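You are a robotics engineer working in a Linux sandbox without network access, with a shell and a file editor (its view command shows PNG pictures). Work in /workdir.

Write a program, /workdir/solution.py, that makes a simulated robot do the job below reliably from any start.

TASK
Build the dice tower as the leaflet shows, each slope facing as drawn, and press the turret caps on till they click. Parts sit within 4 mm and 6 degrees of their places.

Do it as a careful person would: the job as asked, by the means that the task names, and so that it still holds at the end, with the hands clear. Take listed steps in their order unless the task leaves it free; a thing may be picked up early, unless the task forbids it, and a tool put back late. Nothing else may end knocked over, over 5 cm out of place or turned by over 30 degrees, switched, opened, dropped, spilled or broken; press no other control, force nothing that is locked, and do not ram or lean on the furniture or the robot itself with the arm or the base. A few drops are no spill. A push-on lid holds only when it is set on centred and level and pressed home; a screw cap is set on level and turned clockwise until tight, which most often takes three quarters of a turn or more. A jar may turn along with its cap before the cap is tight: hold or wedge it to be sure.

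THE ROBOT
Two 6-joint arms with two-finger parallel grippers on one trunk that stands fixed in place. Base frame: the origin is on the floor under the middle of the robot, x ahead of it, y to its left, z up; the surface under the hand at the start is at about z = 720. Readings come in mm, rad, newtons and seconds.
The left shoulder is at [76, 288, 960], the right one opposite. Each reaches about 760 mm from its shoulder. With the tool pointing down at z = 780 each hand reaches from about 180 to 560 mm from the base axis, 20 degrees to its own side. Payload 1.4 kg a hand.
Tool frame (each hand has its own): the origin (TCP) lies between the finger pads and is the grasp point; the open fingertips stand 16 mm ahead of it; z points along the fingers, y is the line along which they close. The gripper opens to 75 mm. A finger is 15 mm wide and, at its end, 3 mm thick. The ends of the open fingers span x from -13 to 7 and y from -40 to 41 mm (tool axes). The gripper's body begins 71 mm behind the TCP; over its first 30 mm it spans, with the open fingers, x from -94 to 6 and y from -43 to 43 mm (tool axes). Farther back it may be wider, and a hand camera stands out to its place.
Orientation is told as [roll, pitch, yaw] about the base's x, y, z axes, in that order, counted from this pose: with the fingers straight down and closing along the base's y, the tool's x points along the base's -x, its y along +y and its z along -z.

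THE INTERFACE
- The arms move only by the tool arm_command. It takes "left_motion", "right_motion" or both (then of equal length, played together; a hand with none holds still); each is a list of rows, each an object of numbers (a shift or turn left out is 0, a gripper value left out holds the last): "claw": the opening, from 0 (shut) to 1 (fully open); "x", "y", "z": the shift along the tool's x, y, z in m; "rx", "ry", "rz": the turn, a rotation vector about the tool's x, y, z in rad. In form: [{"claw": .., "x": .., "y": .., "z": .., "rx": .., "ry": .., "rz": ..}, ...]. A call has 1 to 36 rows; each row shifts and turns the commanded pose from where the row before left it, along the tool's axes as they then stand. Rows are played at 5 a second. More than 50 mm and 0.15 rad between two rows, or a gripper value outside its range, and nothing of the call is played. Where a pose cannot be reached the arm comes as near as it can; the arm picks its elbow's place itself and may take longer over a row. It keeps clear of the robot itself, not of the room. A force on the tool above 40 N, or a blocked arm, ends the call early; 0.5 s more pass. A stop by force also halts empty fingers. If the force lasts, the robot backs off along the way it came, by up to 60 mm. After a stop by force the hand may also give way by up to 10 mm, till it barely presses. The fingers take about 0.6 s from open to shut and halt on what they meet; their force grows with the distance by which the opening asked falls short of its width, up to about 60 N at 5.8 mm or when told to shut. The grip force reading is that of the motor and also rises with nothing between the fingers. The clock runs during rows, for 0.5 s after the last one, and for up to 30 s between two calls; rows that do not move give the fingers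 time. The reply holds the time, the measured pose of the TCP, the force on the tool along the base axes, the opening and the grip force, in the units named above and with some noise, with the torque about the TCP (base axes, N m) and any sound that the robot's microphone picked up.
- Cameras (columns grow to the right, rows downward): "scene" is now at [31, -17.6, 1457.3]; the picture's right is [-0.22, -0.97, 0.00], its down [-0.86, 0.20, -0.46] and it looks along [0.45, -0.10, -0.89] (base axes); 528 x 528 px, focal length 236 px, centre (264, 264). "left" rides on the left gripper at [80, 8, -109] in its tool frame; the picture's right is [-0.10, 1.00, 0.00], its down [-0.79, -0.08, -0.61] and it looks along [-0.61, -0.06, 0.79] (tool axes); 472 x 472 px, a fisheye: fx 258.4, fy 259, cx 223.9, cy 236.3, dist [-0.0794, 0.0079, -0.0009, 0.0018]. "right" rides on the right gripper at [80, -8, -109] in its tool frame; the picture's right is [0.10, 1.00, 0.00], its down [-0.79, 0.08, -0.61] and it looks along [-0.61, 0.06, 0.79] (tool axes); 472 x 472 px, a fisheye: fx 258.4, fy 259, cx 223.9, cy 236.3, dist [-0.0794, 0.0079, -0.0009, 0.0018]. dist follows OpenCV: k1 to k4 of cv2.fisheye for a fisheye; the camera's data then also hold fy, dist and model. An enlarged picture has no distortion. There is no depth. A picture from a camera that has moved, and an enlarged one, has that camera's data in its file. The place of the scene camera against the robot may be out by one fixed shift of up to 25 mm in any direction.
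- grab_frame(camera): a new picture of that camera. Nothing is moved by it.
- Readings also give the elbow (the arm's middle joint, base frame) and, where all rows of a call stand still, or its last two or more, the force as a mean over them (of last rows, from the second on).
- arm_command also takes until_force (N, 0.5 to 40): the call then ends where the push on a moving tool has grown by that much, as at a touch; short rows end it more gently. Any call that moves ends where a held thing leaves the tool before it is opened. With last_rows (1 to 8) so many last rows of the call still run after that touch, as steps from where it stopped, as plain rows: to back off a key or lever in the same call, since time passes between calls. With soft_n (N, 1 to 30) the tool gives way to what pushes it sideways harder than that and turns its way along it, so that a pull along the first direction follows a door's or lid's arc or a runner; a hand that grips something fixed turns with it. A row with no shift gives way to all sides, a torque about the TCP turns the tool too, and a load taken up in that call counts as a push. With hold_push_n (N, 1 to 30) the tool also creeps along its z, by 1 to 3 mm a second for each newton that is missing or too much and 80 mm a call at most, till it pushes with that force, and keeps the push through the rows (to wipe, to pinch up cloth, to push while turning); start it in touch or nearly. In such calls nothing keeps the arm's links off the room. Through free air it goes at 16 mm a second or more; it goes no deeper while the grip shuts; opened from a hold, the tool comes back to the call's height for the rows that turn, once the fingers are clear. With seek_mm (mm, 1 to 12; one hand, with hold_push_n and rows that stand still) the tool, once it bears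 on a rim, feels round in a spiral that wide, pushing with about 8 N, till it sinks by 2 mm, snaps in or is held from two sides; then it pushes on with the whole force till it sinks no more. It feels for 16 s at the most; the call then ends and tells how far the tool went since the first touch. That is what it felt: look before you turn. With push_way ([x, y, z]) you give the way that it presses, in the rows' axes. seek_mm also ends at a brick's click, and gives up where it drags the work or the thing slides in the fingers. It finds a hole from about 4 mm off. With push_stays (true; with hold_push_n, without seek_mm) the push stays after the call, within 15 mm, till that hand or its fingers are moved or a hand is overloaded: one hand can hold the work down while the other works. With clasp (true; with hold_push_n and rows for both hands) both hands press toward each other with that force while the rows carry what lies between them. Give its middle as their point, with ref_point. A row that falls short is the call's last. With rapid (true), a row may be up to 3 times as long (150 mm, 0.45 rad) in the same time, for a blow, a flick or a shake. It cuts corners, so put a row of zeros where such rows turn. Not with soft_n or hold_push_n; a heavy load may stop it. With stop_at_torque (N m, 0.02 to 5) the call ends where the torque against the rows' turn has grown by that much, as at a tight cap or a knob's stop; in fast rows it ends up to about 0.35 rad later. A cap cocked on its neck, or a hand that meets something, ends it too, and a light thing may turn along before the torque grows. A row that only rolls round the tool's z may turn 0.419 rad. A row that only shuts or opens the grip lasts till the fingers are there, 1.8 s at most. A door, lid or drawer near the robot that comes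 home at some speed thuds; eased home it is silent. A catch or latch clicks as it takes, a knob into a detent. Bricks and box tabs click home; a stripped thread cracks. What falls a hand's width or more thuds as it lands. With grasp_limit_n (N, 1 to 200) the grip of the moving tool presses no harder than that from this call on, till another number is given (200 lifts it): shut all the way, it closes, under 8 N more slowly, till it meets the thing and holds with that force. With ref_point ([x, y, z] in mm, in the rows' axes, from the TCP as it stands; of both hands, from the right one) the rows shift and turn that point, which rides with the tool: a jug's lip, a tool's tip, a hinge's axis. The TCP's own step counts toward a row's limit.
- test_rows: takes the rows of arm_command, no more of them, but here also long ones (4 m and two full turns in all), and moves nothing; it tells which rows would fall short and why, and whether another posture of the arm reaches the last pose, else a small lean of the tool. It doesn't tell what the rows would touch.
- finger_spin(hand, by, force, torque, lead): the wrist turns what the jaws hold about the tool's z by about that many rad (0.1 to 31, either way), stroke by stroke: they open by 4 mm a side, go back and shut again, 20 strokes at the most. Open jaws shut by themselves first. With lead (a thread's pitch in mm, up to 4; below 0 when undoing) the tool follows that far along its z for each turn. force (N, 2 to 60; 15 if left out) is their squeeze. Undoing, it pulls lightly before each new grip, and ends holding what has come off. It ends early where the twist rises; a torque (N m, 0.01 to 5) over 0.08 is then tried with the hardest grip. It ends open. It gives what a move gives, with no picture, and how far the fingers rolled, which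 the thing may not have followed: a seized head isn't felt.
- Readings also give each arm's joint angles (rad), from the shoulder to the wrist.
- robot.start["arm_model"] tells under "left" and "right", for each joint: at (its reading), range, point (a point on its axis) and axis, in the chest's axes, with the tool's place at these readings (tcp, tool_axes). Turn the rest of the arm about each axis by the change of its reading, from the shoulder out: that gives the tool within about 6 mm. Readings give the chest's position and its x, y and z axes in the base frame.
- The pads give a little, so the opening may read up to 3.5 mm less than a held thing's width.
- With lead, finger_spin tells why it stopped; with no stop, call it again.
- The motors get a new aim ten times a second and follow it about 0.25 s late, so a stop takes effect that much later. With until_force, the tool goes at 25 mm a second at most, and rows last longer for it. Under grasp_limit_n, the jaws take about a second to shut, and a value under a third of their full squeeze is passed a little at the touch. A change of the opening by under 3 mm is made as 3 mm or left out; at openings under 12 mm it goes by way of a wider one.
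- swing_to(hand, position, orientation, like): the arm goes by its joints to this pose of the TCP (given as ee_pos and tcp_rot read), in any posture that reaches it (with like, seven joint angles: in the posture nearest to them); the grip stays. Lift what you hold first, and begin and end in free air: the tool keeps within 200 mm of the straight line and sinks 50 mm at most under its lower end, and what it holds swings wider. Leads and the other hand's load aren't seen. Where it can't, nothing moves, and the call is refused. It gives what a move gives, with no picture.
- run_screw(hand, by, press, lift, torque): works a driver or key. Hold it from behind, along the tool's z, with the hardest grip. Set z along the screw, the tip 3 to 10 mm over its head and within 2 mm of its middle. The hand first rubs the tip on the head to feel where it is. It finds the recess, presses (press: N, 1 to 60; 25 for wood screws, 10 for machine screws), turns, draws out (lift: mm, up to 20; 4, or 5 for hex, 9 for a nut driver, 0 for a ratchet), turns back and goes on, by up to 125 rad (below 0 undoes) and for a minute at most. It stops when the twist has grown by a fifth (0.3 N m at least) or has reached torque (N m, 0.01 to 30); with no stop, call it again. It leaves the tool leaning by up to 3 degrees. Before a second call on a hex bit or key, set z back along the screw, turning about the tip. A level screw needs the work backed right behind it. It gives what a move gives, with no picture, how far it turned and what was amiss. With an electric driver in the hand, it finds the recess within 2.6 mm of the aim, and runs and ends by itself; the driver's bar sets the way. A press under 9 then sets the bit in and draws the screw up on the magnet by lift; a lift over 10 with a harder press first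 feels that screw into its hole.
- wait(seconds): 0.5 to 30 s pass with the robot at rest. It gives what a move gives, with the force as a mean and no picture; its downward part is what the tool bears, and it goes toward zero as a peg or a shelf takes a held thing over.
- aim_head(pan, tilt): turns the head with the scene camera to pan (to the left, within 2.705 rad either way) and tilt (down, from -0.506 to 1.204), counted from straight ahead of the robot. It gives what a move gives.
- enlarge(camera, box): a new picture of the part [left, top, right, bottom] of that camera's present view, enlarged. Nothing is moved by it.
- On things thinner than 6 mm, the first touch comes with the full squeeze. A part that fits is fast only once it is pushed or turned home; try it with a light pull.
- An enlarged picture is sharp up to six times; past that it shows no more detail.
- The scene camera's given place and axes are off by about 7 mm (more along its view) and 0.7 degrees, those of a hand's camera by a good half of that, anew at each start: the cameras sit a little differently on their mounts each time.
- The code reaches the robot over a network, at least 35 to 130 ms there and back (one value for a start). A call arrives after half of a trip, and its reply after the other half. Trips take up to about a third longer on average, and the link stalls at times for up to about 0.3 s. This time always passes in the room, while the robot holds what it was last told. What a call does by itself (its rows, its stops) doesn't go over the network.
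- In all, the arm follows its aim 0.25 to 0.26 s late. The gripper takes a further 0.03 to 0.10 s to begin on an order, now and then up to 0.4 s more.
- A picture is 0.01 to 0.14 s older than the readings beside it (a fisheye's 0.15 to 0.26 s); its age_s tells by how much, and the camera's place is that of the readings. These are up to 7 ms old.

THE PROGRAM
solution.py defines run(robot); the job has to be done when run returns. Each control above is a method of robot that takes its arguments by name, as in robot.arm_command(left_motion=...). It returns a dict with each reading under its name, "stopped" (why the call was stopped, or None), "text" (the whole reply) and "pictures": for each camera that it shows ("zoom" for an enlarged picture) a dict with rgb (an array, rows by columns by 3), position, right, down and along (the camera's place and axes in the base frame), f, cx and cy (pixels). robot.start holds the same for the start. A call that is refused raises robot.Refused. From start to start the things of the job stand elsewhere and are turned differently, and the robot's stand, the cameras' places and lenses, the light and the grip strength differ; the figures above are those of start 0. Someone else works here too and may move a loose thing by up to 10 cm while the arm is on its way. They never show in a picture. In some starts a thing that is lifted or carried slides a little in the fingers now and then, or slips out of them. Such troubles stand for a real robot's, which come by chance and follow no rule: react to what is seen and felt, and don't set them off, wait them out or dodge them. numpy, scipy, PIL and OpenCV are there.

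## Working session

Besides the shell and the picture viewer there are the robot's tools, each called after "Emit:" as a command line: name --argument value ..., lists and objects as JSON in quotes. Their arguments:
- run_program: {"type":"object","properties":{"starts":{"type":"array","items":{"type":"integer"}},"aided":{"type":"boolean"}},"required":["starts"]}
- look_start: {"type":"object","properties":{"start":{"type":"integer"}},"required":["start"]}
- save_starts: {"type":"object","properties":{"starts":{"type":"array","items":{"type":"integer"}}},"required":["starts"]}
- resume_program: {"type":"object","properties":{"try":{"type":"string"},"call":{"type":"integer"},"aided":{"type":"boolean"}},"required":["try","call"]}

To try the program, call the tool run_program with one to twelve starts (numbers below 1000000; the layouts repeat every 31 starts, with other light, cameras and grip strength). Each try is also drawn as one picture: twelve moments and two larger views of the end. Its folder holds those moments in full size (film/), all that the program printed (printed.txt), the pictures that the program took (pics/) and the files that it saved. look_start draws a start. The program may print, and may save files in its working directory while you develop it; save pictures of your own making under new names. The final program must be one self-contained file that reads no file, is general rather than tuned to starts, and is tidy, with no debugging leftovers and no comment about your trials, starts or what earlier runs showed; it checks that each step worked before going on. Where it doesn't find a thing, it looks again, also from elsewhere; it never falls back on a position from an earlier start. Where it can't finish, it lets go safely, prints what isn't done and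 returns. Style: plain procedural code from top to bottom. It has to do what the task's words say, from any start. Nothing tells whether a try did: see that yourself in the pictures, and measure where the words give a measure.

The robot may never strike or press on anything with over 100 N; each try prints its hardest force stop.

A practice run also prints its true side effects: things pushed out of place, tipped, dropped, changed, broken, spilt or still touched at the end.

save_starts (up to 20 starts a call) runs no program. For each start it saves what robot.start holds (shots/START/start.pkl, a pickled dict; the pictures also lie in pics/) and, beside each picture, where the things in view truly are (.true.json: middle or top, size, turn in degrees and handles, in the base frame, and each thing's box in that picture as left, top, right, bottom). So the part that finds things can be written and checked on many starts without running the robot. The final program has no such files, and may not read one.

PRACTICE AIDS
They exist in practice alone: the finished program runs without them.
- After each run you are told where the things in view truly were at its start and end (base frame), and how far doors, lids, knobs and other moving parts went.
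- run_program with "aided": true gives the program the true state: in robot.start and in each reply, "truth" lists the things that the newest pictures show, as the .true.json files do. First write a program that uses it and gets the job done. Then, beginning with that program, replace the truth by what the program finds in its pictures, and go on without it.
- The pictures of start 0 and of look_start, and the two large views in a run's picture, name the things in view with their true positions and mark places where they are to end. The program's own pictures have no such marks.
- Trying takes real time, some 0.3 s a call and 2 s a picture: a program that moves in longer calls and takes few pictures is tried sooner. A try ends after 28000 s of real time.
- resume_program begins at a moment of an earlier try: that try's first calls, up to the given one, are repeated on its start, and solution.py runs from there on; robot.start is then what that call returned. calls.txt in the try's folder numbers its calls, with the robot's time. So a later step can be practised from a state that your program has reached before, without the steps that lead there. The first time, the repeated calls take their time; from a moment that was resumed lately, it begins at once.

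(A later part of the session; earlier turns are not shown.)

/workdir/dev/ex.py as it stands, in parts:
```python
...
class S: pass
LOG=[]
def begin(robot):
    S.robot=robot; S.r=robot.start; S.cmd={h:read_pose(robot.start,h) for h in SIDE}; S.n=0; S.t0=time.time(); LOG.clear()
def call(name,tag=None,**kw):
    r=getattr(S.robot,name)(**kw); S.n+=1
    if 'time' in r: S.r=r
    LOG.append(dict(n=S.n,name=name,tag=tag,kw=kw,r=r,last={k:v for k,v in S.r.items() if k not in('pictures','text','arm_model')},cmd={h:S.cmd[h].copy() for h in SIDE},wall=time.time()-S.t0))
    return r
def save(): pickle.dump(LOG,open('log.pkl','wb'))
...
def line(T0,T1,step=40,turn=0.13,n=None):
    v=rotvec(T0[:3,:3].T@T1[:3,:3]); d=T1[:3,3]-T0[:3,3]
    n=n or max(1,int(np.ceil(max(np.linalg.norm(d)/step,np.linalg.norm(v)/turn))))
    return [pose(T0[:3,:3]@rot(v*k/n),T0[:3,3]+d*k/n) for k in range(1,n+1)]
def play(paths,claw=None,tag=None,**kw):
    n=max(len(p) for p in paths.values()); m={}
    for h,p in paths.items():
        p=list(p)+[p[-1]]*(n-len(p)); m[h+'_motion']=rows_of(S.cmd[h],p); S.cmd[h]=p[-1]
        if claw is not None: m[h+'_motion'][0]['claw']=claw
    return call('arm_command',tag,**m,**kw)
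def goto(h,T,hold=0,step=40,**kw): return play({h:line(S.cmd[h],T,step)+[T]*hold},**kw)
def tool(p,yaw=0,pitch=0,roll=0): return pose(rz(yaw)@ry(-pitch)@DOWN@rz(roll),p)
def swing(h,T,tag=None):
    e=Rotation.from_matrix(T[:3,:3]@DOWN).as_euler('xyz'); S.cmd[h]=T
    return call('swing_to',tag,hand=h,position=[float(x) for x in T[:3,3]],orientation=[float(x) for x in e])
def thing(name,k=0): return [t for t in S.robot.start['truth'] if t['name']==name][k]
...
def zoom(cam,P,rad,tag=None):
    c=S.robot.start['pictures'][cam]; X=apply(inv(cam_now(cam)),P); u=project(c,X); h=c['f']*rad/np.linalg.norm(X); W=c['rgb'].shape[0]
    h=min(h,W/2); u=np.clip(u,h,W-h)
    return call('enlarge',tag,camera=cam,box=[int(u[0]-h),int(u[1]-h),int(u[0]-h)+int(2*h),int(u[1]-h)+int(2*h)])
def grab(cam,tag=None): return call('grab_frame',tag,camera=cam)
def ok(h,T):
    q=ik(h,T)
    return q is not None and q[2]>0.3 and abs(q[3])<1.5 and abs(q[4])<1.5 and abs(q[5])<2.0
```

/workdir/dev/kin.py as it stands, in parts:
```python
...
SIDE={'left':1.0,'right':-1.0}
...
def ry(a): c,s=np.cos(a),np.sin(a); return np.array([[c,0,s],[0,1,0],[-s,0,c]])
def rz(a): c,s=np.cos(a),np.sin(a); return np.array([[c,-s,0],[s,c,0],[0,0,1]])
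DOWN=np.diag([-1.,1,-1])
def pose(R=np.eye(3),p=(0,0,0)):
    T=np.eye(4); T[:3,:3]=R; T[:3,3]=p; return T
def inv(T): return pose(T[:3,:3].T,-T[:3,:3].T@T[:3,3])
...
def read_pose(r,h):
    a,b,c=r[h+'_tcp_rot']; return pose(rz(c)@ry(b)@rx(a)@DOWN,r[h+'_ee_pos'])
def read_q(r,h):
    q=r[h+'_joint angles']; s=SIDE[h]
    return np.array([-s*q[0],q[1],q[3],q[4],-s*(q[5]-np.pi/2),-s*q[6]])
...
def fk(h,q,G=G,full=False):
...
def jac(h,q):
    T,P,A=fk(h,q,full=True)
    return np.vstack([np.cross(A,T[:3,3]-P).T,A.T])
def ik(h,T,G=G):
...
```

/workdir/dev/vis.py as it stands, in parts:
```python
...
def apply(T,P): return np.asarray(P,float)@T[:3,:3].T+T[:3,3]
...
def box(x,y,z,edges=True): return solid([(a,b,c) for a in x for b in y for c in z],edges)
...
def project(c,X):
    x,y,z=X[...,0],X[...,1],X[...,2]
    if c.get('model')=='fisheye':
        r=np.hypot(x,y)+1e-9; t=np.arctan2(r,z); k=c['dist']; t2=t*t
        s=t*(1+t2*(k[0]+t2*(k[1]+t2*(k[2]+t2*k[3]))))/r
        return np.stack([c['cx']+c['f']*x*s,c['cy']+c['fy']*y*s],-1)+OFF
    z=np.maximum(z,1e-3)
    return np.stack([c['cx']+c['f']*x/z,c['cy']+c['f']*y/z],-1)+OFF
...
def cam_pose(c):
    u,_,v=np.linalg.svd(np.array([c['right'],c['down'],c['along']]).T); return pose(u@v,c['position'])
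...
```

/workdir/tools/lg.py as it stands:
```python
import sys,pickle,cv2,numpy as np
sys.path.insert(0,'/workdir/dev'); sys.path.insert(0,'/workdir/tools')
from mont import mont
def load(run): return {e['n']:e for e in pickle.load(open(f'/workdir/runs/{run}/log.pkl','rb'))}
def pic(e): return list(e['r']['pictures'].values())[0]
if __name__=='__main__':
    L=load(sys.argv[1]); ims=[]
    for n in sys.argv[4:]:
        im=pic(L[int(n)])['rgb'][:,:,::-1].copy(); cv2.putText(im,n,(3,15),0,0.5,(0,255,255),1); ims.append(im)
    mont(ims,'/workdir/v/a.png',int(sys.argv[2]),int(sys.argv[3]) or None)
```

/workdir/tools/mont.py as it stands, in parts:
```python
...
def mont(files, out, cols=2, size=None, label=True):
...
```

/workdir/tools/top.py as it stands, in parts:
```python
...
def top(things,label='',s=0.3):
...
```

Emit:
run_program --starts '[0]' --aided true

```text
start 0: the program ran to its end; ended at 25 s after 17 calls; force stops 0; side effects: none; picture: runs/010_start0/film.png
truly, at the start (base frame, mm): dice tower base middle [489.0, -139.0, 792.0], turned -96.0 degrees; dice ramp middle [275.0, 116.0, 750.0], turned -111.0 degrees; dice chute middle [539.0, 379.0, 742.0], turned 117.0 degrees; dice chute middle [289.0, -110.0, 742.0], turned 1.0 degrees; corner post middle [296.0, -352.0, 813.0], turned -85.0 degrees; corner post middle [300.0, -407.0, 813.0], turned -85.0 degrees; corner post middle [304.0, -462.0, 813.0], turned -85.0 degrees; corner post middle [309.0, -517.0, 813.0], turned -85.0 degrees; wall panel middle [475.0, -338.0, 794.0], turned 5.0 degrees; wall panel middle [484.0, -448.0, 794.0], turned 5.0 degrees; gate panel middle [488.0, -502.0, 794.0], turned 5.0 degrees; window panel middle [479.0, -393.0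, 794.0], turned 5.0 degrees; tower crown middle [561.0, 169.0, 739.0], turned 80.0 degrees; end fence middle [364.0, -387.0, 745.0], turned -85.0 degrees; turret cap middle [375.0, -83.0, 731.0], turned 178.0 degrees; turret cap middle [426.0, 151.0, 739.0], turned 17.0 degrees
truly, at the end (base frame, mm): dice tower base middle [430.0, -40.0, 803.0], turned -34.0 degrees; dice ramp middle [275.0, 116.0, 750.0], turned -111.0 degrees; dice chute middle [539.0, 379.0, 742.0], turned 117.0 degrees; dice chute middle [289.0, -110.0, 742.0], turned 1.0 degrees; corner post middle [296.0, -352.0, 813.0], turned -85.0 degrees; corner post middle [300.0, -407.0, 813.0], turned -85.0 degrees; corner post middle [304.0, -462.0, 813.0], turned -85.0 degrees; corner post middle [309.0, -517.0, 813.0], turned -85.0 degrees; wall panel middle [475.0, -338.0, 794.0], turned 5.0 degrees; wall panel middle [484.0, -448.0, 794.0], turned 5.0 degrees; gate panel middle [488.0, -502.0, 794.0], turned 5.0 degrees; window panel middle [479.0, -393.0, 794.0], turned 5.0 degrees; tower crown middle [561.0, 169.0, 739.0], turned 80.0 degrees; end fence middle [364.0, -387.0, 745.0], turned -85.0 degrees; turret cap middle [374.0, -81.0, 731.0], turned 168.0 degrees; turret cap middle [428.0, 148.0, 739.0], turned -51.0 degrees
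{'name': 'dice tower base', 'centre': [489.0, -139.0, 792.0], 'size': [248.0, 124.0, 145.0], 'yaw': -96.0, 'tilt': 0, 'foot_top_z': [720.0, 865.0]} [ 429.4 -160.9  745. ]
above [ 431.1 -159.5  905.2] [0.2, 0.8, 0.3] [-0.04, -0.2, 0.77] [0.02, 0.05, 0.04] 75.0 0.1 None
down [ 432.9 -157.9  768.8] [-0.8, -0.1, 0.3] [0.09, -0.15, 0.63] [0.03, 0.04, 0.03] 75.0 0.0 None
touch [ 434.3 -158.4  747.8] [-0.9, 0.0, 4.8] None [0.0, -0.21, -0.06] 74.9 0.1 stopped in row 9 (right hand): the force on the tool changed by as much as was asked; the commanded pose now lies on the row's line, as far along as the tool got
up [ 433.5 -158.   747.9] [-0.3, -0.6, 2.9] [-0.14, -0.09, 2.44] [0.0, -0.15, 0.01] 75.0 0.1 None
shut [ 433.  -159.1  748.2] [-0.6, -1.5, 0.4] [-0.83, -0.68, 0.64] [0.18, -0.42, -0.24] 9.8 59.6 None
lift [ 407.8 -169.9  791.3] [0.2, 0.8, -7.2] [0.14, 0.0, -7.4] [-0.22, 0.34, -0.05] 9.8 59.8 None
turn [ 408.4 -109.6  810.5] [-2.6, -0.8, -5.8] [-2.76, -1.25, -5.93] [-0.41, -0.05, -0.03] 9.8 60.0 None
lower [ 414.3 -105.2  765.9] [0.1, -1.9, 6.2] [0.35, -1.3, 5.86] [-0.18, 0.39, 0.03] 9.8 59.8 None
open [ 415.4 -102.3  763.5] [-0.9, -2.5, 7.6] [-0.52, -1.91, 6.26] [0.05, -0.01, -0.02] 37.6 0.1 None
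away [ 413.1 -101.7  919.9] [-0.6, 0.6, -0.4] [0.1, -0.56, -0.24] [-0.02, -0.04, 0.04] 37.8 0.1 None
```

View /workdir/runs/010_start0/film.png

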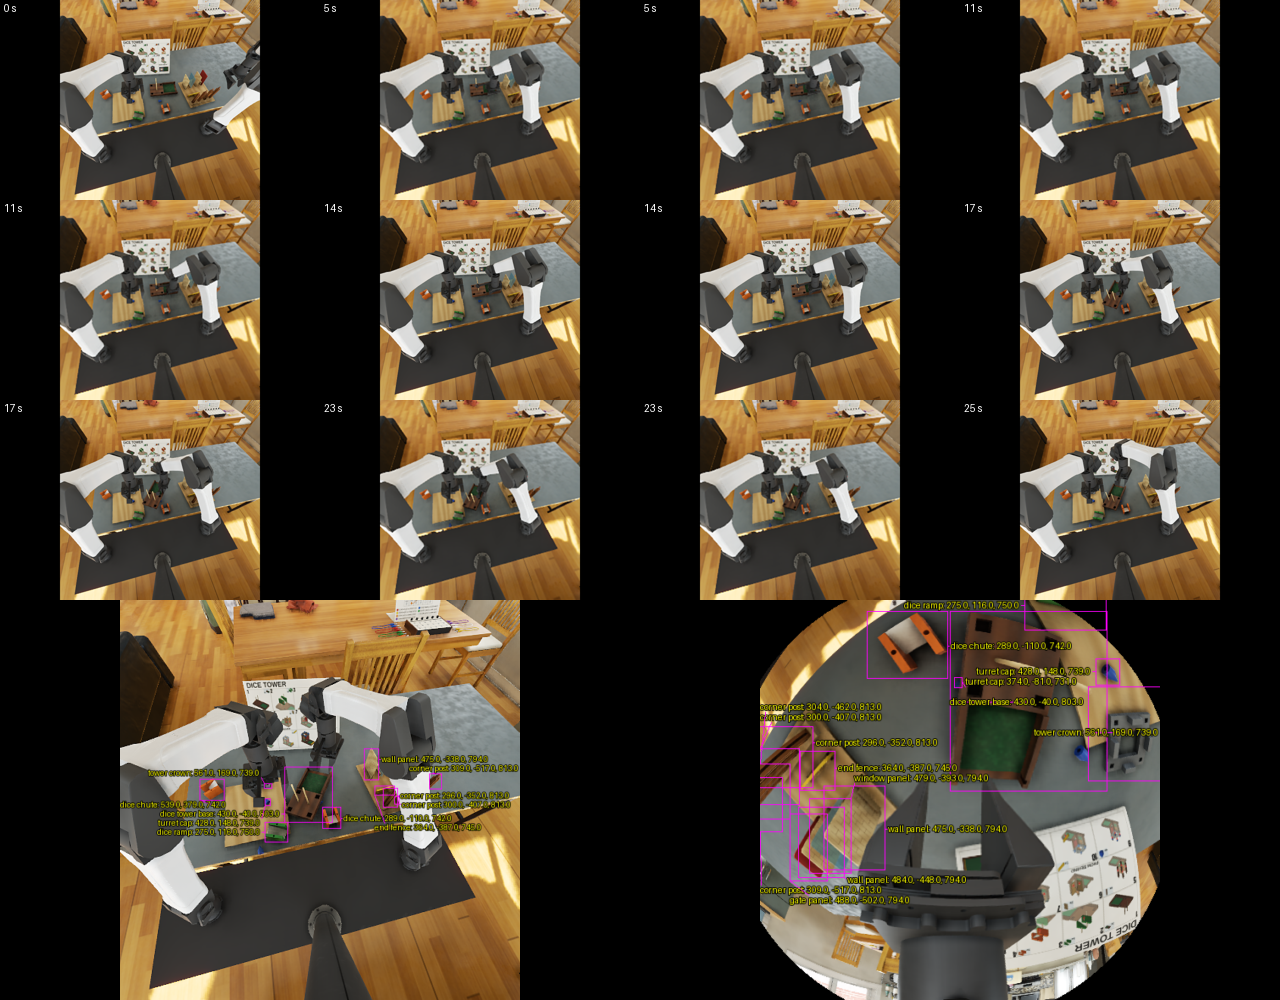

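```bash
cd /workdir
cat > solution.py <<'E'
import sys; sys.path.insert(0,'/workdir/dev')
from ex import *
F=np.array([6,19,18,16,10,11])*1e-3
def run(robot):
    begin(robot); rng=np.random.default_rng(1); out=[]
    home={'left':tool([400,250,930],0.1,0.5),'right':tool([400,-130,930],0.45,0.5)}
    home['left']=tool([430,330,930],0.1,0.1)
    for h in SIDE: swing(h,home[h])
    Q={h:ik(h,home[h]) for h in SIDE}
    def go(tag,targets,n,hold=2,mask=None):
        paths={};q0={h:read_q(S.r,h) for h in SIDE}; cmd={}
        for h in SIDE:
            d=targets[h]-q0[h]; ff=F*np.sign(d)*(1 if mask is None else mask)
            qs=[q0[h]+ff+d*k/n for k in range(0,n+1)]+[targets[h]+ff]*hold
            paths[h]=[fk(h,q) for q in qs]; cmd[h]=qs[-1]
        r=play(paths)
        out.append((tag,n,q0,targets,cmd,{h:read_q(r,h) for h in SIDE},{h:read_pose(r,h) for h in SIDE}))
    for k in range(50):
        t={h:read_q(S.r,h) for h in SIDE}
        for h in SIDE:
            d=rng.choice([2,4,6,10,15,25,40],6)*1e-3; s=np.where(np.abs(t[h]-Q[h])>0.03,np.sign(Q[h]-t[h]),rng.choice([-1,1],6)); t[h]=t[h]+d*s
        go('A',t,int(rng.choice([1,2,4])))
    back=np.array([1,-1,-1,1,1,1])*0.025
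    for k in range(14):
        e=rng.uniform(-3,3,6)*1e-3*(k>=4)
        go('b',{h:Q[h]+back for h in SIDE},1,0); go('B',{h:Q[h]+e for h in SIDE},2)
    for speed in (1.5,3,6):
        for L in (6,9,12,15,18,24,30):
            go('c',{h:ik(h,pose(p=[0,0,30])@home[h]) for h in SIDE},1,1)
            go(('C',speed,L),{h:ik(h,pose(p=[0,0,30-L])@home[h]) for h in SIDE},int(round(L/speed)),mask=np.array([0,1,1,1,0,0]))
    pickle.dump(out,open('out.pkl','wb'))
E
```

```text
(no output)
```

Emit:
run_program --starts '[2,8,15]'

```text
start 2: the program crashed; ended at 83 s after 53 calls; force stops 0; side effects: none; picture: runs/011_start2/film.png
truly, at the start (base frame, mm): dice tower base middle [570.0, -188.0, 792.0], turned -91.0 degrees; dice ramp middle [373.0, -188.0, 742.0], turned -155.0 degrees; dice chute middle [710.0, 233.0, 742.0], turned -23.0 degrees; dice chute middle [351.0, 109.0, 750.0], turned -91.0 degrees; corner post middle [347.0, -408.0, 813.0], turned -87.0 degrees; corner post middle [350.0, -463.0, 813.0], turned -87.0 degrees; corner post middle [352.0, -518.0, 813.0], turned -87.0 degrees; corner post middle [355.0, -573.0, 813.0], turned -87.0 degrees; wall panel middle [527.0, -400.0, 794.0], turned 3.0 degrees; wall panel middle [532.0, -509.0, 794.0], turned 3.0 degrees; gate panel middle [535.0, -564.0, 794.0], turned 3.0 degrees; window panel middle [530.0, -455.0, 794.0], turned 3.0 degrees; tower crown middle [489.0, 51.0, 741.0], turned -91.0 degrees; end fence middle [414.0, -445.0, 745.0], turned -87.0 degrees; turret cap middle [275.0, 36.0, 735.0], turned -168.0 degrees; turret cap middle [457.0, 149.0, 743.0], turned -91.0 degrees
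truly, at the end (base frame, mm): dice tower base middle [570.0, -188.0, 792.0], turned -91.0 degrees; dice ramp middle [373.0, -188.0, 742.0], turned -155.0 degrees; dice chute middle [710.0, 233.0, 742.0], turned -23.0 degrees; dice chute middle [351.0, 109.0, 750.0], turned -91.0 degrees; corner post middle [347.0, -408.0, 813.0], turned -87.0 degrees; corner post middle [350.0, -463.0, 813.0], turned -87.0 degrees; corner post middle [352.0, -518.0, 813.0], turned -87.0 degrees; corner post middle [355.0, -573.0, 813.0], turned -87.0 degrees; wall panel middle [527.0, -400.0, 794.0], turned 3.0 degrees; wall panel middle [532.0, -509.0, 794.0], turned 3.0 degrees; window panel middle [530.0, -455.0, 794.0], turned 3.0 degrees; tower crown middle [489.0, 51.0, 741.0], turned -91.0 degrees; end fence middle [414.0, -445.0, 745.0], turned -87.0 degrees; turret cap middle [275.0, 36.0, 735.0], turned -168.0 degrees; turret cap middle [457.0, 149.0, 743.0], turned -91.0 degrees; turret cap middle [611.0, 19.0, 731.0], turned -166.0 degrees
Traceback (most recent call last):
  File "solution.py", line 26, in run
    go('b',{h:Q[h]+back for h in SIDE},1,0); go('B',{h:Q[h]+e for h in SIDE},2)
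    ~~^^^^^^^^^^^^^^^^^^^^^^^^^^^^^^^^^^^^^
  File "solution.py", line 16, in go
    r=play(paths)
  File "/workdir/dev/ex.py", line 28, in play
    return call('arm_command',tag,**m,**kw)
  File "/workdir/dev/ex.py", line 8, in call
    r=getattr(S.robot,name)(**kw); S.n+=1
Refused: row 2 steps farther than a row can; nothing moved

start 8: the program ran to its end; ended at 193 s after 122 calls; force stops 0; side effects: none; picture: runs/011_start8/film.png
truly, at the start (base frame, mm): dice tower base middle [566.0, -147.0, 792.0], turned -89.0 degrees; dice ramp middle [375.0, -163.0, 742.0], turned -20.0 degrees; dice chute middle [444.0, 433.0, 742.0], turned -159.0 degrees; dice chute middle [349.0, 145.0, 750.0], turned -75.0 degrees; corner post middle [351.0, -342.0, 813.0], turned -91.0 degrees; corner post middle [351.0, -397.0, 813.0], turned -91.0 degrees; corner post middle [350.0, -452.0, 813.0], turned -91.0 degrees; corner post middle [349.0, -507.0, 813.0], turned -91.0 degrees; wall panel middle [531.0, -345.0, 794.0], turned -1.0 degrees; wall panel middle [530.0, -454.0, 794.0], turned -1.0 degrees; gate panel middle [529.0, -509.0, 794.0], turned -1.0 degrees; window panel middle [531.0, -400.0, 794.0], turned -1.0 degrees; tower crown middle [636.0, 64.0, 738.0], turned -179.0 degrees; end fence middle [416.0, -383.0, 745.0], turned -91.0 degrees; turret cap middle [337.0, -7.0, 731.0], turned -164.0 degrees; turret cap middle [505.0, 188.0, 739.0], turned 13.0 degrees
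truly, at the end (base frame, mm): dice tower base middle [566.0, -147.0, 792.0], turned -89.0 degrees; dice ramp middle [375.0, -163.0, 742.0], turned -20.0 degrees; dice chute middle [444.0, 433.0, 742.0], turned -159.0 degrees; dice chute middle [349.0, 145.0, 750.0], turned -75.0 degrees; corner post middle [351.0, -342.0, 813.0], turned -91.0 degrees; corner post middle [351.0, -397.0, 813.0], turned -91.0 degrees; corner post middle [350.0, -452.0, 813.0], turned -91.0 degrees; corner post middle [349.0, -507.0, 813.0], turned -91.0 degrees; wall panel middle [531.0, -345.0, 794.0], turned -1.0 degrees; wall panel middle [530.0, -454.0, 794.0], turned -1.0 degrees; gate panel middle [529.0, -509.0, 794.0], turned -1.0 degrees; window panel middle [531.0, -400.0, 794.0], turned -1.0 degrees; tower crown middle [636.0, 64.0, 738.0], turned -179.0 degrees; end fence middle [416.0, -383.0, 745.0], turned -91.0 degrees; turret cap middle [337.0, -7.0, 731.0], turned -164.0 degrees; turret cap middle [505.0, 188.0, 739.0], turned 13.0 degrees

start 15: the program ran to its end; ended at 194 s after 122 calls; force stops 0; side effects: none; picture: runs/011_start15/film.png
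truly, at the start (base frame, mm): dice tower base middle [625.0, -60.0, 792.0], turned -123.0 degrees; dice ramp middle [442.0, -126.0, 742.0], turned -90.0 degrees; dice chute middle [427.0, 398.0, 747.0], turned 98.0 degrees; dice chute middle [361.0, 124.0, 747.0], turned -175.0 degrees; corner post middle [393.0, -296.0, 813.0], turned -89.0 degrees; corner post middle [395.0, -351.0, 813.0], turned -89.0 degrees; corner post middle [396.0, -406.0, 813.0], turned -89.0 degrees; corner post middle [397.0, -461.0, 813.0], turned -89.0 degrees; wall panel middle [573.0, -291.0, 794.0], turned 1.0 degrees; wall panel middle [576.0, -401.0, 794.0], turned 1.0 degrees; gate panel middle [577.0, -456.0, 794.0], turned 1.0 degrees; window panel middle [574.0, -346.0, 794.0], turned 1.0 degrees; tower crown middle [559.0, 170.0, 741.0], turned 22.0 degrees; end fence middle [459.0, -334.0, 745.0], turned -89.0 degrees; turret cap middle [408.0, 499.0, 731.0], turned 81.0 degrees; turret cap middle [515.0, 277.0, 739.0], turned -42.0 degrees
truly, at the end (base frame, mm): dice tower base middle [625.0, -60.0, 792.0], turned -123.0 degrees; dice ramp middle [442.0, -126.0, 742.0], turned -90.0 degrees; dice chute middle [427.0, 398.0, 747.0], turned 98.0 degrees; dice chute middle [361.0, 124.0, 747.0], turned -175.0 degrees; corner post middle [393.0, -296.0, 813.0], turned -89.0 degrees; corner post middle [395.0, -351.0, 813.0], turned -89.0 degrees; corner post middle [396.0, -406.0, 813.0], turned -89.0 degrees; corner post middle [397.0, -461.0, 813.0], turned -89.0 degrees; wall panel middle [573.0, -291.0, 794.0], turned 1.0 degrees; wall panel middle [576.0, -401.0, 794.0], turned 1.0 degrees; gate panel middle [577.0, -456.0, 794.0], turned 1.0 degrees; window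 panel middle [574.0, -346.0, 794.0], turned 1.0 degrees; tower crown middle [559.0, 170.0, 741.0], turned 22.0 degrees; end fence middle [459.0, -334.0, 745.0], turned -89.0 degrees; turret cap middle [408.0, 499.0, 731.0], turned 81.0 degrees; turret cap middle [515.0, 277.0, 739.0], turned -42.0 degrees
```

```bash
cd /workdir; python3 -c "import matplotlib; print(matplotlib.__version__)"; cat > /tmp/a1.py <<'E'
import pickle,numpy as np,sys
sys.path.insert(0,'/workdir/dev'); from kin import *
np.set_printoptions(precision=1,suppress=True,linewidth=170)
for st in (8,15):
    O=pickle.load(open(f'runs/011_start{st}/out.pkl','rb'))
    for h in SIDE:
        print(st,h)
        A=[(o[3][h]-o[2][h],o[4][h]-o[5][h],o[1]) for o in O if o[0]=='A']
        d=np.array([a[0] for a in A])*1e3; e=np.array([a[1] for a in A])*1e3
        for sz in ([2,4],[6],[10],[15],[25,40]):
            m=np.isin(np.round(abs(d)),sz)
            print(sz,' '.join(f'{np.mean((e*np.sign(d))[m[:,j],j]):5.1f}±{np.std((e*np.sign(d))[m[:,j],j]):3.1f}' for j in range(6)))
        B=np.array([o[5][h]-o[3][h] for o in O if o[0]=='B'])*1e3; print('B',B.mean(0),B[:4].std(0),B[4:].std(0))
        if h=='right':
          for o in O:
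            if o[0][0]=='C': print(o[0][1:],(o[5][h]-o[3][h])*1e3,fk(h,o[5][h])[:3,3]-fk(h,o[3][h])[:3,3])
E
python3 /tmp/a1.py
```

```text
8 left
[2, 4]   6.4±2.1  19.4±3.8  13.9±4.4  10.1±4.1   7.6±1.6  10.6±1.6
[6]   7.5±1.5  19.0±4.5  14.0±7.2  10.9±5.2   7.4±2.3  12.4±1.4
[10]   8.2±1.7  17.4±3.8  16.0±4.8  15.8±1.8   8.7±2.7  13.2±3.3
[15]   6.8±1.3  23.0±3.6  14.7±3.4  12.7±2.9   9.7±2.0  11.7±2.6
[25, 40]   5.2±3.3  21.5±4.5  15.3±5.8  15.8±3.5  10.5±1.6  13.9±2.3
B [ 3.   2.   5.3 -6.7  0.7  2.2] [1.3 0.9 1.7 3.3 1.3 2.9] [1.4 2.3 2.5 2.8 1.4 1.8]
8 right
[2, 4]   4.6±1.8  17.4±3.5  15.7±4.1  15.2±3.0   8.4±1.8  10.1±2.2
[6]   6.6±1.4  17.5±3.5  18.1±3.7  13.4±4.9   8.5±2.9  10.4±2.1
[10]   5.4±1.6  19.5±4.7  13.7±3.1  15.8±2.3   8.7±2.3   6.3±4.1
[15]   6.5±1.7  20.6±3.0  15.6±6.5  16.6±4.0   8.0±2.5  10.9±2.4
[25, 40]   5.5±2.2  18.5±2.6  16.2±4.1  17.5±3.3  10.0±2.8  10.8±1.5
B [ 0.5  6.   3.8  1.3 -0.5 -0.3] [1.9 3.4 3.7 2.9 2.6 0.9] [1.8 2.1 3.  3.5 1.5 2.6]
(1.5, 6) [ 0.7  4.4  2.1  0.9 -0.1 -3.4] [-0.8 -0.2 -2.3]
(1.5, 9) [ 0.7  0.7  1.  -2.3  2.9  2.6] [ 0.3  0.  -0.4]
(1.5, 12) [ 2.7  8.9 -4.   3.5  2.9  2.6] [-0.1  0.7 -2.2]
(1.5, 15) [ 0.7  5.9  4.2 -3.7 -0.1 -1.4] [-0.4  0.  -3.2]
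(1.5, 18) [-2.3  4.8  1.4  1.1 -2.1 -1.4] [-0.4 -0.9 -2.3]
(1.5, 24) [ 0.7  2.3  8.4 -3.3  1.9  0.6] [-1.5 -0.8 -3.3]
(1.5, 30) [-1.3  2.2  3.9 -0.7 -0.1  0.6] [-0.7 -0.9 -2. ]
(3, 6) [-2.3  5.4  2.1  0.9 -2.1 -1.4] [-0.5 -0.9 -2.7]
(3, 9) [-2.3  0.7 -1.   0.7 -0.1 -1.4] [ 0.5 -0.8  0. ]
(3, 12) [-1.3 10.9 -2.   3.5  1.9  2.6] [-0.1 -0.8 -3.5]
(3, 15) [-2.3  6.9  0.2  0.3 -0.1 -1.4] [ 0.2 -0.9 -2.6]
(3, 18) [-2.3 -2.2  4.4 -3.9 -0.1 -1.4] [ 0.1 -1.  -0.4]
(3, 24) [-2.3  2.3  6.4 -4.3 -0.1  0.6] [-0.4 -1.1 -2.6]
(3, 30) [-1.3  6.2  3.9 -3.7  1.9  0.6] [-0.1 -0.9 -3.2]
(6, 6) [-2.3  0.4  9.1  2.9 -0.1 -1.4] [-2.4 -2.2 -3.3]
(6, 9) [-2.3 10.7 -1.   2.7 -0.1 -1.4] [-0.  -1.  -3.7]
(6, 12) [-2.3  5.9  5.  -3.5 -0.1 -1.4] [-0.2 -1.1 -3.5]
(6, 15) [-1.3  3.9  7.2 -3.7  2.9  2.6] [-0.7 -1.3 -3.4]
(6, 18) [-1.3  6.8  4.4 -1.9  2.9  2.6] [-0.5 -1.2 -3.7]
(6, 24) [-2.3  4.3  8.4 -8.3 -2.1 -3.4] [-0.2 -0.9 -3.6]
(6, 30) [-2.3  6.2  5.9 -0.7 -0.1 -3.4] [-1.1 -1.7 -4. ]
15 left
[2, 4]   3.9±1.6  19.2±3.1  13.2±4.7   9.9±3.6   8.3±2.1   9.2±2.5
[6]   6.8±0.8  21.1±3.4  14.5±1.5   9.4±3.5  11.0±2.0  11.0±2.2
[10]   6.0±2.7  20.3±3.2  15.3±6.0  10.7±3.1   8.8±2.9   8.6±2.8
[15]   4.4±1.5  24.4±3.3  16.2±4.2  11.6±4.4  12.0±1.9   8.0±2.8
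[25, 40]   5.2±2.6  23.3±4.1  13.1±5.5  14.9±5.4  10.4±1.2  10.9±3.3
B [-1.5 -0.1  4.7 -4.2  1.  -4.3] [1.8 1.8 3.1 2.9 2.6 2.6] [1.3 2.6 4.3 2.6 2.  2.1]
15 right
[2, 4]   4.3±1.8  18.0±2.4  16.0±4.2  15.3±1.4   9.9±1.9   8.1±1.7
[6]   6.6±1.5  19.5±2.7  15.4±6.1  13.0±4.6   9.7±1.5  10.2±1.8
[10]   4.6±1.4  18.7±2.8  17.3±6.0  17.2±3.9   8.9±2.1   7.3±4.0
[15]   7.4±1.3  18.3±1.8  17.9±4.6  14.5±3.9  11.8±3.5  10.0±3.6
[25, 40]   5.5±2.1  19.3±3.6  16.1±5.8  16.7±3.9  11.2±2.1  10.1±1.6
B [-1.   1.3  6.5 -1.6 -1.7 -2. ] [0.9 2.9 1.3 2.9 1.  3.2] [1.2 2.4 4.2 4.8 1.6 1.8]
(1.5, 6) [-1.3 -2.6  8.1 -2.1 -5.1 -3.4] [-1.6 -0.6 -1.5]
(1.5, 9) [-1.3  2.7  3.   0.7 -5.1 -3.4] [-1.  -0.3 -2. ]
(1.5, 12) [-1.3  1.9  5.  -1.5 -5.1 -3.4] [-1.  -0.3 -2.2]
(1.5, 15) [-1.3 -0.1  4.2  1.3 -5.1 -3.4] [-1.4 -0.5 -1.4]
(1.5, 18) [-1.3 -0.2  6.4 -1.9 -5.1 -3.4] [-1.3 -0.4 -1.9]
(1.5, 24) [-1.3 -2.7  8.4 -8.3 -5.1 -3.4] [-0.5  0.  -1.1]
(1.5, 30) [-2.3 -0.8  6.9 -5.7 -5.1 -3.4] [-0.5 -0.4 -1.5]
(3, 6) [-2.3 -1.6  2.1  0.9 -4.1 -3.4] [-0.5 -0.6 -0.2]
(3, 9) [-2.3 -4.3 12.  -6.3 -4.1 -3.4] [-1.4 -1.1 -1.9]
(3, 12) [-2.3  1.9  2.  -1.5 -5.1 -3.4] [-0.1 -0.3 -1.2]
(3, 15) [-2.3 -1.1  2.2  1.3 -5.1 -3.4] [-0.7 -0.5 -0.4]
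(3, 18) [ -1.3  -2.2  16.4 -10.9  -5.1  -3.4] [-1.9 -0.7 -3.7]
(3, 24) [-1.3 -4.7  8.4 -6.3 -2.1  2.6] [-0.7 -0.4 -0.5]
(3, 30) [ 0.7  1.2  6.9 -3.7 -2.1 -1.4] [-1.3 -0.  -2.3]
(6, 6) [-1.3  5.4  2.1 -4.1 -2.1 -1.4] [ 0.4 -0.  -2.3]
(6, 9) [ 0.7 -1.3 10.  -8.3 -2.1 -1.4] [-0.9  0.2 -2.1]
(6, 12) [-1.3 -3.1 12.  -3.5 -2.1 -1.4] [-2.1 -1.3 -2.5]
(6, 15) [-1.3  1.9  4.2  0.3 -2.1 -1.4] [-1.  -0.7 -2.1]
(6, 18) [-1.3 -2.2  9.4 -5.9 -2.1 -1.4] [-1.  -0.7 -1.8]
(6, 24) [ -1.3  -0.7  10.4 -10.3  -2.1  -1.4] [-0.4 -0.4 -2.3]
(6, 30) [-1.3  1.2  5.9 -1.7 -2.1  0.6] [-1.2 -0.7 -2.2]Traceback (most recent call last):
  File "<string>", line 1, in <module>
    import matplotlib; print(matplotlib.__version__)
    ^^^^^^^^^^^^^^^^^
ModuleNotFoundError: No module named 'matplotlib'
```

```bash
cd /workdir; cat > /tmp/a2.py <<'E'
import sys; sys.path.insert(0,'/workdir/tools')
from meas import *
L=load('009_start11')
print([(n,e['name'],e['kw'].get('camera'),e['tag']) for n,e in L.items() if e['r'].get('pictures')])
ims=[]
for n in (22,25,28):
    e=L[n]; c=pic(e); T=read_pose(e['last'],'left'); im=cv2.resize(c['rgb'][:,:,::-1],None,fx=1.6,fy=1.6,interpolation=cv2.INTER_CUBIC)
    im=(255*(im/255)**0.6).astype(np.uint8)
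    for s in [box((-94,6),(-43,43),(-101,-71)),box((-94,6),(-50,50),(-200,-101)),box((66,94),(-6,22),(-123,-95))]:
        for a,b,_,_ in s.lines:
            u=project(c,apply(inv(cam_pose(c))@T,np.linspace(a,b,8)))*1.6
            cv2.polylines(im,[u.astype(np.int32)],False,(0,255,0),1,cv2.LINE_AA)
    ims.append(im)
mont(ims,'v/a.png',3,520)
# stiffness from logged commands
rows=[];tau=[]
for run in ('008_start3','008_start4','009_start11','010_start0'):
  for e in load(run).values():
    if e['name'] in('arm_command','wait') and not e['r']['stopped'] and (run[:3]!='010' or e['n']<4):
        for h in SIDE:
            r=e['r']; q=ik(h,read_pose(r,h)); c=ik(h,e['cmd'][h])
            if c is None or q is None or np.abs(c-q).max()<1e-4: continue
            J=jac(h,q); rows.append(q-c); tau.append(J.T@np.r_[np.array(r[h+'_contact_force'])/1000,r[h+'_wrist_torque']])
rows,tau=np.array(rows),np.array(tau); print(len(rows))
for j in range(6): A=np.c_[rows[:,j],np.ones(len(rows))]; x=np.linalg.lstsq(A,tau[:,j],rcond=None)[0]; print(j,x,np.std(tau[:,j]-A@x),np.std(tau[:,j]))
E
python3 /tmp/a2.py
```

```text
[(5, 'enlarge', 'left', 'fing'), (6, 'enlarge', 'right', 'fing'), (9, 'enlarge', 'left', 'fing'), (10, 'enlarge', 'right', 'fing'), (13, 'enlarge', 'left', 'fing'), (14, 'enlarge', 'right', 'fing'), (17, 'enlarge', 'left', 'fing'), (18, 'enlarge', 'right', 'fing'), (23, 'enlarge', 'right', 'side'), (24, 'enlarge', 'scene', 'side'), (26, 'enlarge', 'right', 'side'), (27, 'enlarge', 'scene', 'side'), (29, 'enlarge', 'right', 'side'), (30, 'enlarge', 'scene', 'side')]Traceback (most recent call last):
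  File "/tmp/a2.py", line 7, in <module>
    e=L[n]; c=pic(e); T=read_pose(e['last'],'left'); im=cv2.resize(c['rgb'][:,:,::-1],None,fx=1.6,fy=1.6,interpolation=cv2.INTER_CUBIC)
              ~~~^^^
  File "/workdir/tools/lg.py", line 5, in pic
    def pic(e): return list(e['r']['pictures'].values())[0]
                       ~~~~~~~~~~~~~~~~~~~~~~~~~~~~~~~~~^^^
IndexError: list index out of range
```

View /workdir/v/a.png

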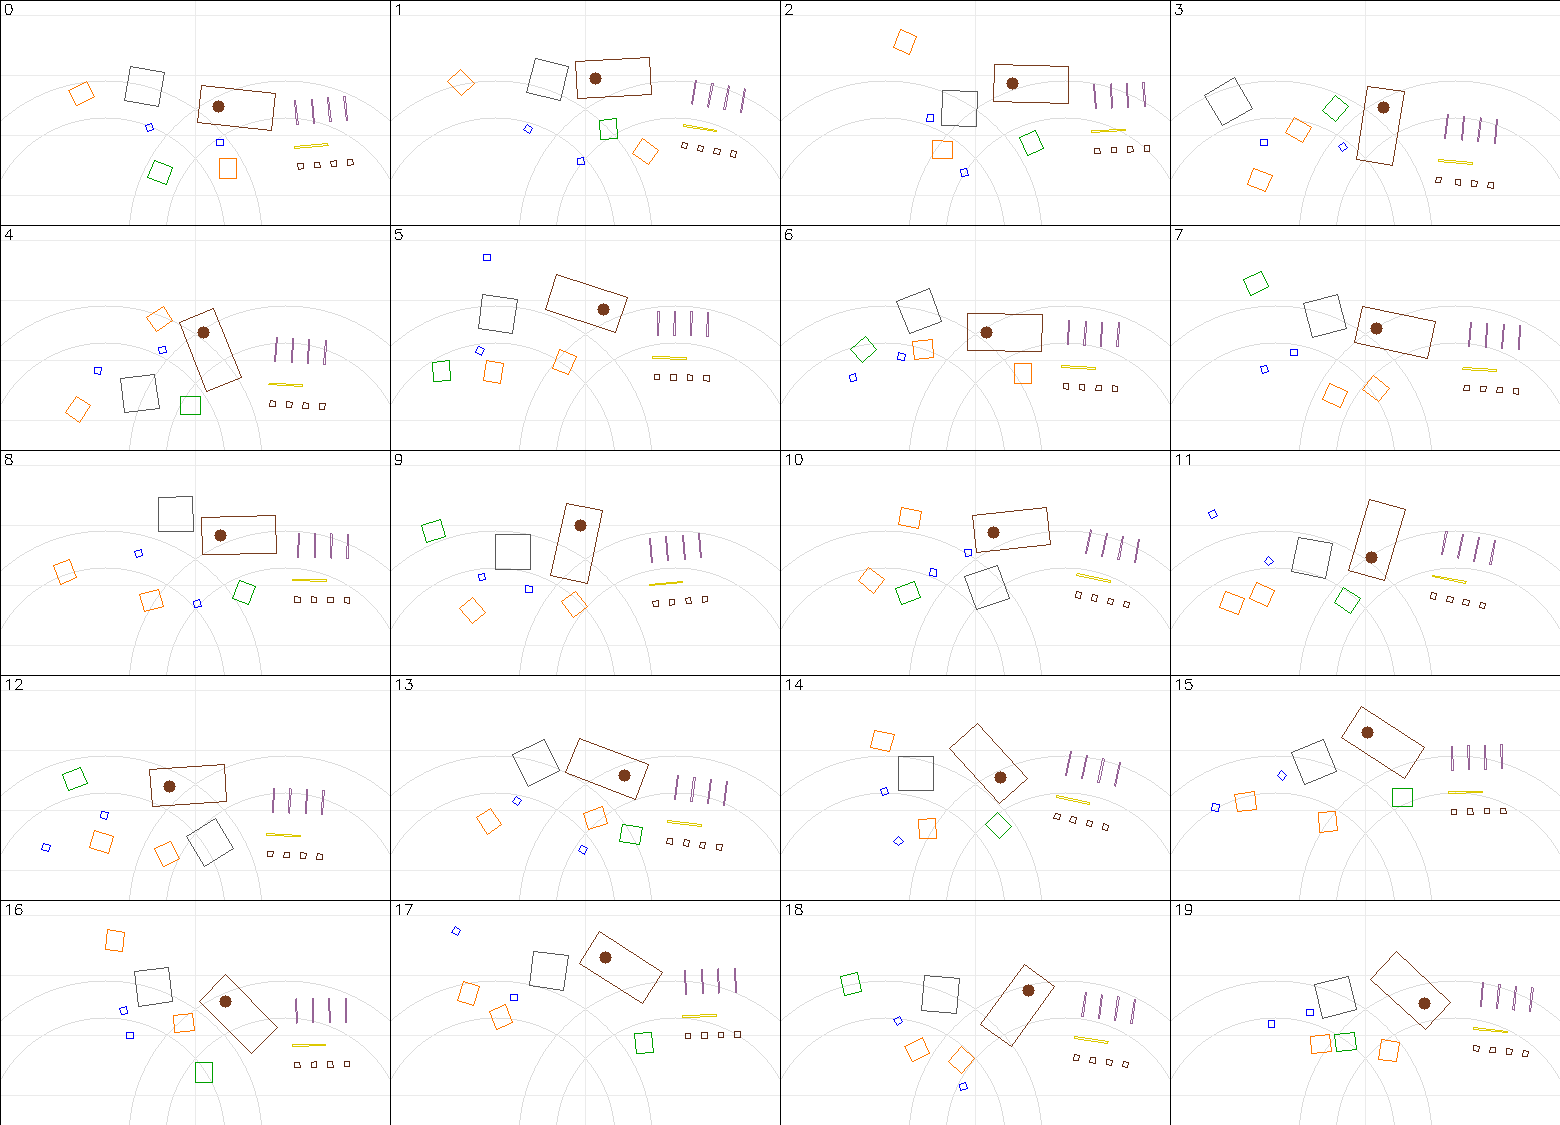

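```bash
cd /workdir; sed -i 's/(22,25,28)/(23,26,29,24,27,30)/; s/^print(\[(n.*$//' /tmp/a2.py; python3 /tmp/a2.py
```

```text
180
0 [-0.17  -0.013] 0.1938796478293718 0.19388169147962372
1 [-11.76    0.049] 0.2294558214980249 0.30394123196793077
2 [32.878  0.032] 0.35029471562940023 0.6671181553678505
3 [-24.629   0.193] 0.33582939888990415 0.47062639438440834
4 [1.571 0.004] 0.09228450162582942 0.09376445337516352
5 [ 2.432 -0.005] 0.06050790480268346 0.06757228325481023
```

View /workdir/v/a.png

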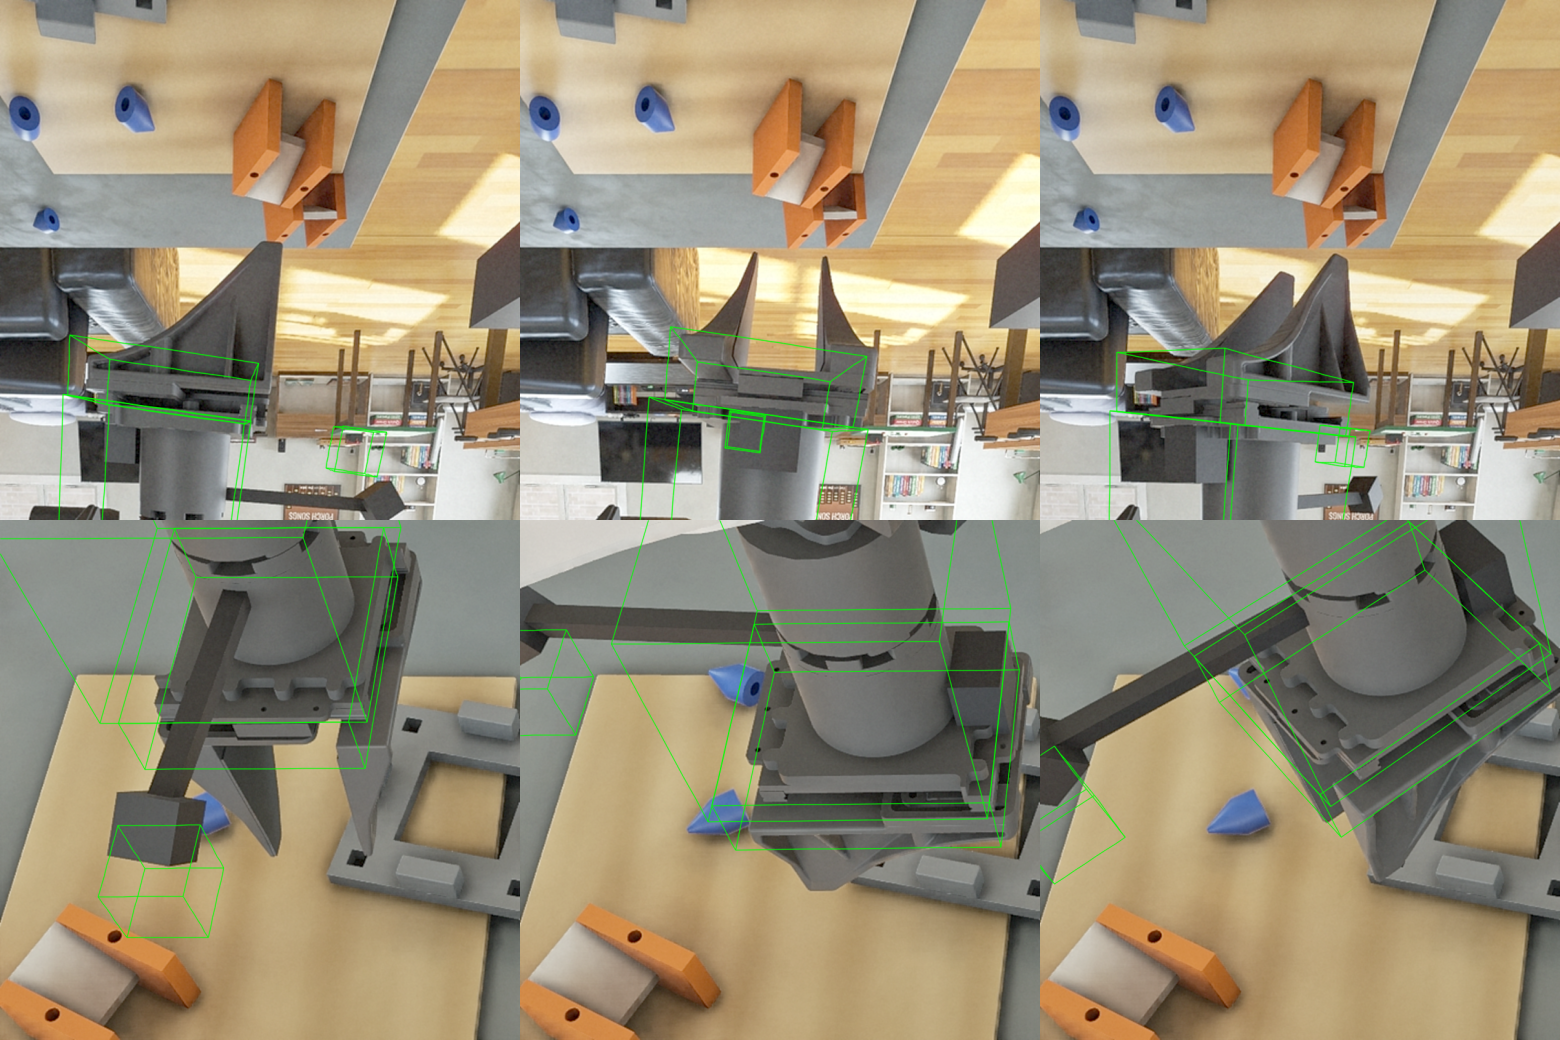

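```bash
cd /workdir
cat > solution.py <<'E'
import sys; sys.path.insert(0,'/workdir/dev')
from ex import *
def jmove(goals,hold=0):
    paths={}
    n=max(int(np.ceil(max(np.abs(ik(h,T)-ik(h,S.cmd[h])).sum()/0.14,np.linalg.norm(T[:3,3]-S.cmd[h][:3,3])/30))) for h,T in goals.items())+1
    for h,T in goals.items():
        a,b=ik(h,S.cmd[h]),ik(h,T); paths[h]=[fk(h,a+(b-a)*k/n) for k in range(1,n+1)]+[T]*hold
    for i in range(0,n+hold,36): play({h:p[i:i+36] for h,p in paths.items()})
def run(robot):
    begin(robot); rng=np.random.default_rng(2); b=thing('dice tower base'); target=np.array([*b['centre'][:2],760])
    park={h:tool([270,575*s,950],0.9*s) for h,s in SIDE.items()}
    for h in SIDE: swing(h,park[h])
    call('aim_head',pan=0,tilt=1.0); call('wait',seconds=0.5); grab('scene','raw')
    c=pic0=LOG[-1]['r']['pictures']['scene']
    def szoom(P,half,tag):
        u=project(c,apply(inv(cam_pose(c)),P)); h=int(c['f']*half); call('enlarge',tag,camera='scene',box=[int(u[0])-h,int(u[1])-h,int(u[0])+h,int(u[1])+h])
    for x in (330,640):
        for y in (400,0,-400): szoom([x,y,740],0.31,'tile')
    szoom([target[0]+230,target[1]+100,830],0.3,'leaflet')
    for h,s in SIDE.items():
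        M=inv(read_pose(robot.start,h))@cam_pose(robot.start['pictures'][h]); C=[]
        while len(C)<300:
            az,el,d,sp=rng.uniform(-1.6,1.6),rng.uniform(0.5,1.5),rng.uniform(290,400),rng.uniform(-0.7,0.7)
            R=rz(az)@ry(el-np.pi/2)@DOWN@rz(sp)@ry(0.25); eye=target-d*(rz(az)@ry(el-np.pi/2)@DOWN)[:,2]; T=pose(R,eye-R@M[:3,3])
            q=ik(h,T)
            if ok(h,T) and T[2,3]>935 and eye[2]>950 and abs(q[3])<1.35 and abs(q[4])<1.2 and q[2]>0.6 and q[1]>-0.5 and q[2]<2.3 and s*T[1,3]>-200 and s*eye[1]>-200 and eye[0]>200 and T[0,3]<600: C.append((T,q))
        pick=[0]; Q=np.array([q for _,q in C])*[2,2,2,1,1,0.6]
        while len(pick)<7: pick.append(int(np.argmax(np.min([np.linalg.norm(Q-Q[k],axis=1) for k in pick],0))))
        for k in sorted(pick,key=lambda k:Q[k,5]):
            mid=fk(h,(C[k][1]+ik(h,S.cmd[h]))/2)
            if mid[2,3]<930:
                mid[2,3]=950
                if ik(h,mid) is not None: jmove({h:mid})
            jmove({h:C[k][0]},hold=4); zoom(h,target,170,'cal')
        zoom(h,apply(read_pose(S.r,h),[0,0,-15]),75,'fingers')
        jmove({h:park[h]})
    if b['centre'][:2]==[431.0,-52.0] or abs(b['centre'][0]-431)<4:
        h='right'; jmove({h:tool([330,-640,800],-0.5,0.5)}); play({h:[S.cmd[h]]*4},claw=0); goto(h,tool([330,-640,725],-0.5,0.5),step=5); q0=ik(h,read_pose(S.r,h))
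        for k in range(30):
            F=np.r_[rng.uniform(-2,2,2),-rng.uniform(5,16),0,0,0]; dq=jac(h,q0).T@F/1000/[80,80,80,15,10,10]
            play({h:line(S.cmd[h],fk(h,q0+dq),n=3)+[fk(h,q0+dq)]*3},tag='push')
        goto(h,tool([330,-640,800],-0.5,0.5))
    for e in LOG: e['r'].pop('truth',None); e['last'].pop('truth',None)
    LOG.append(dict(n=0,r=robot.start,name='start',tag='start',kw={},last=robot.start)); save()
E
grep -o '"dice tower base", "centre": \[[^]]*\]' shots/*/pics/000_scene.true.json | grep 43
```

```text
shots/18/pics/000_scene.true.json:"dice tower base", "centre": [498.0, -143.0, 792.0]
shots/3/pics/000_scene.true.json:"dice tower base", "centre": [431.0, -51.0, 792.0]
shots/4/pics/000_scene.true.json:"dice tower base", "centre": [434.0, -51.0, 792.0]
```

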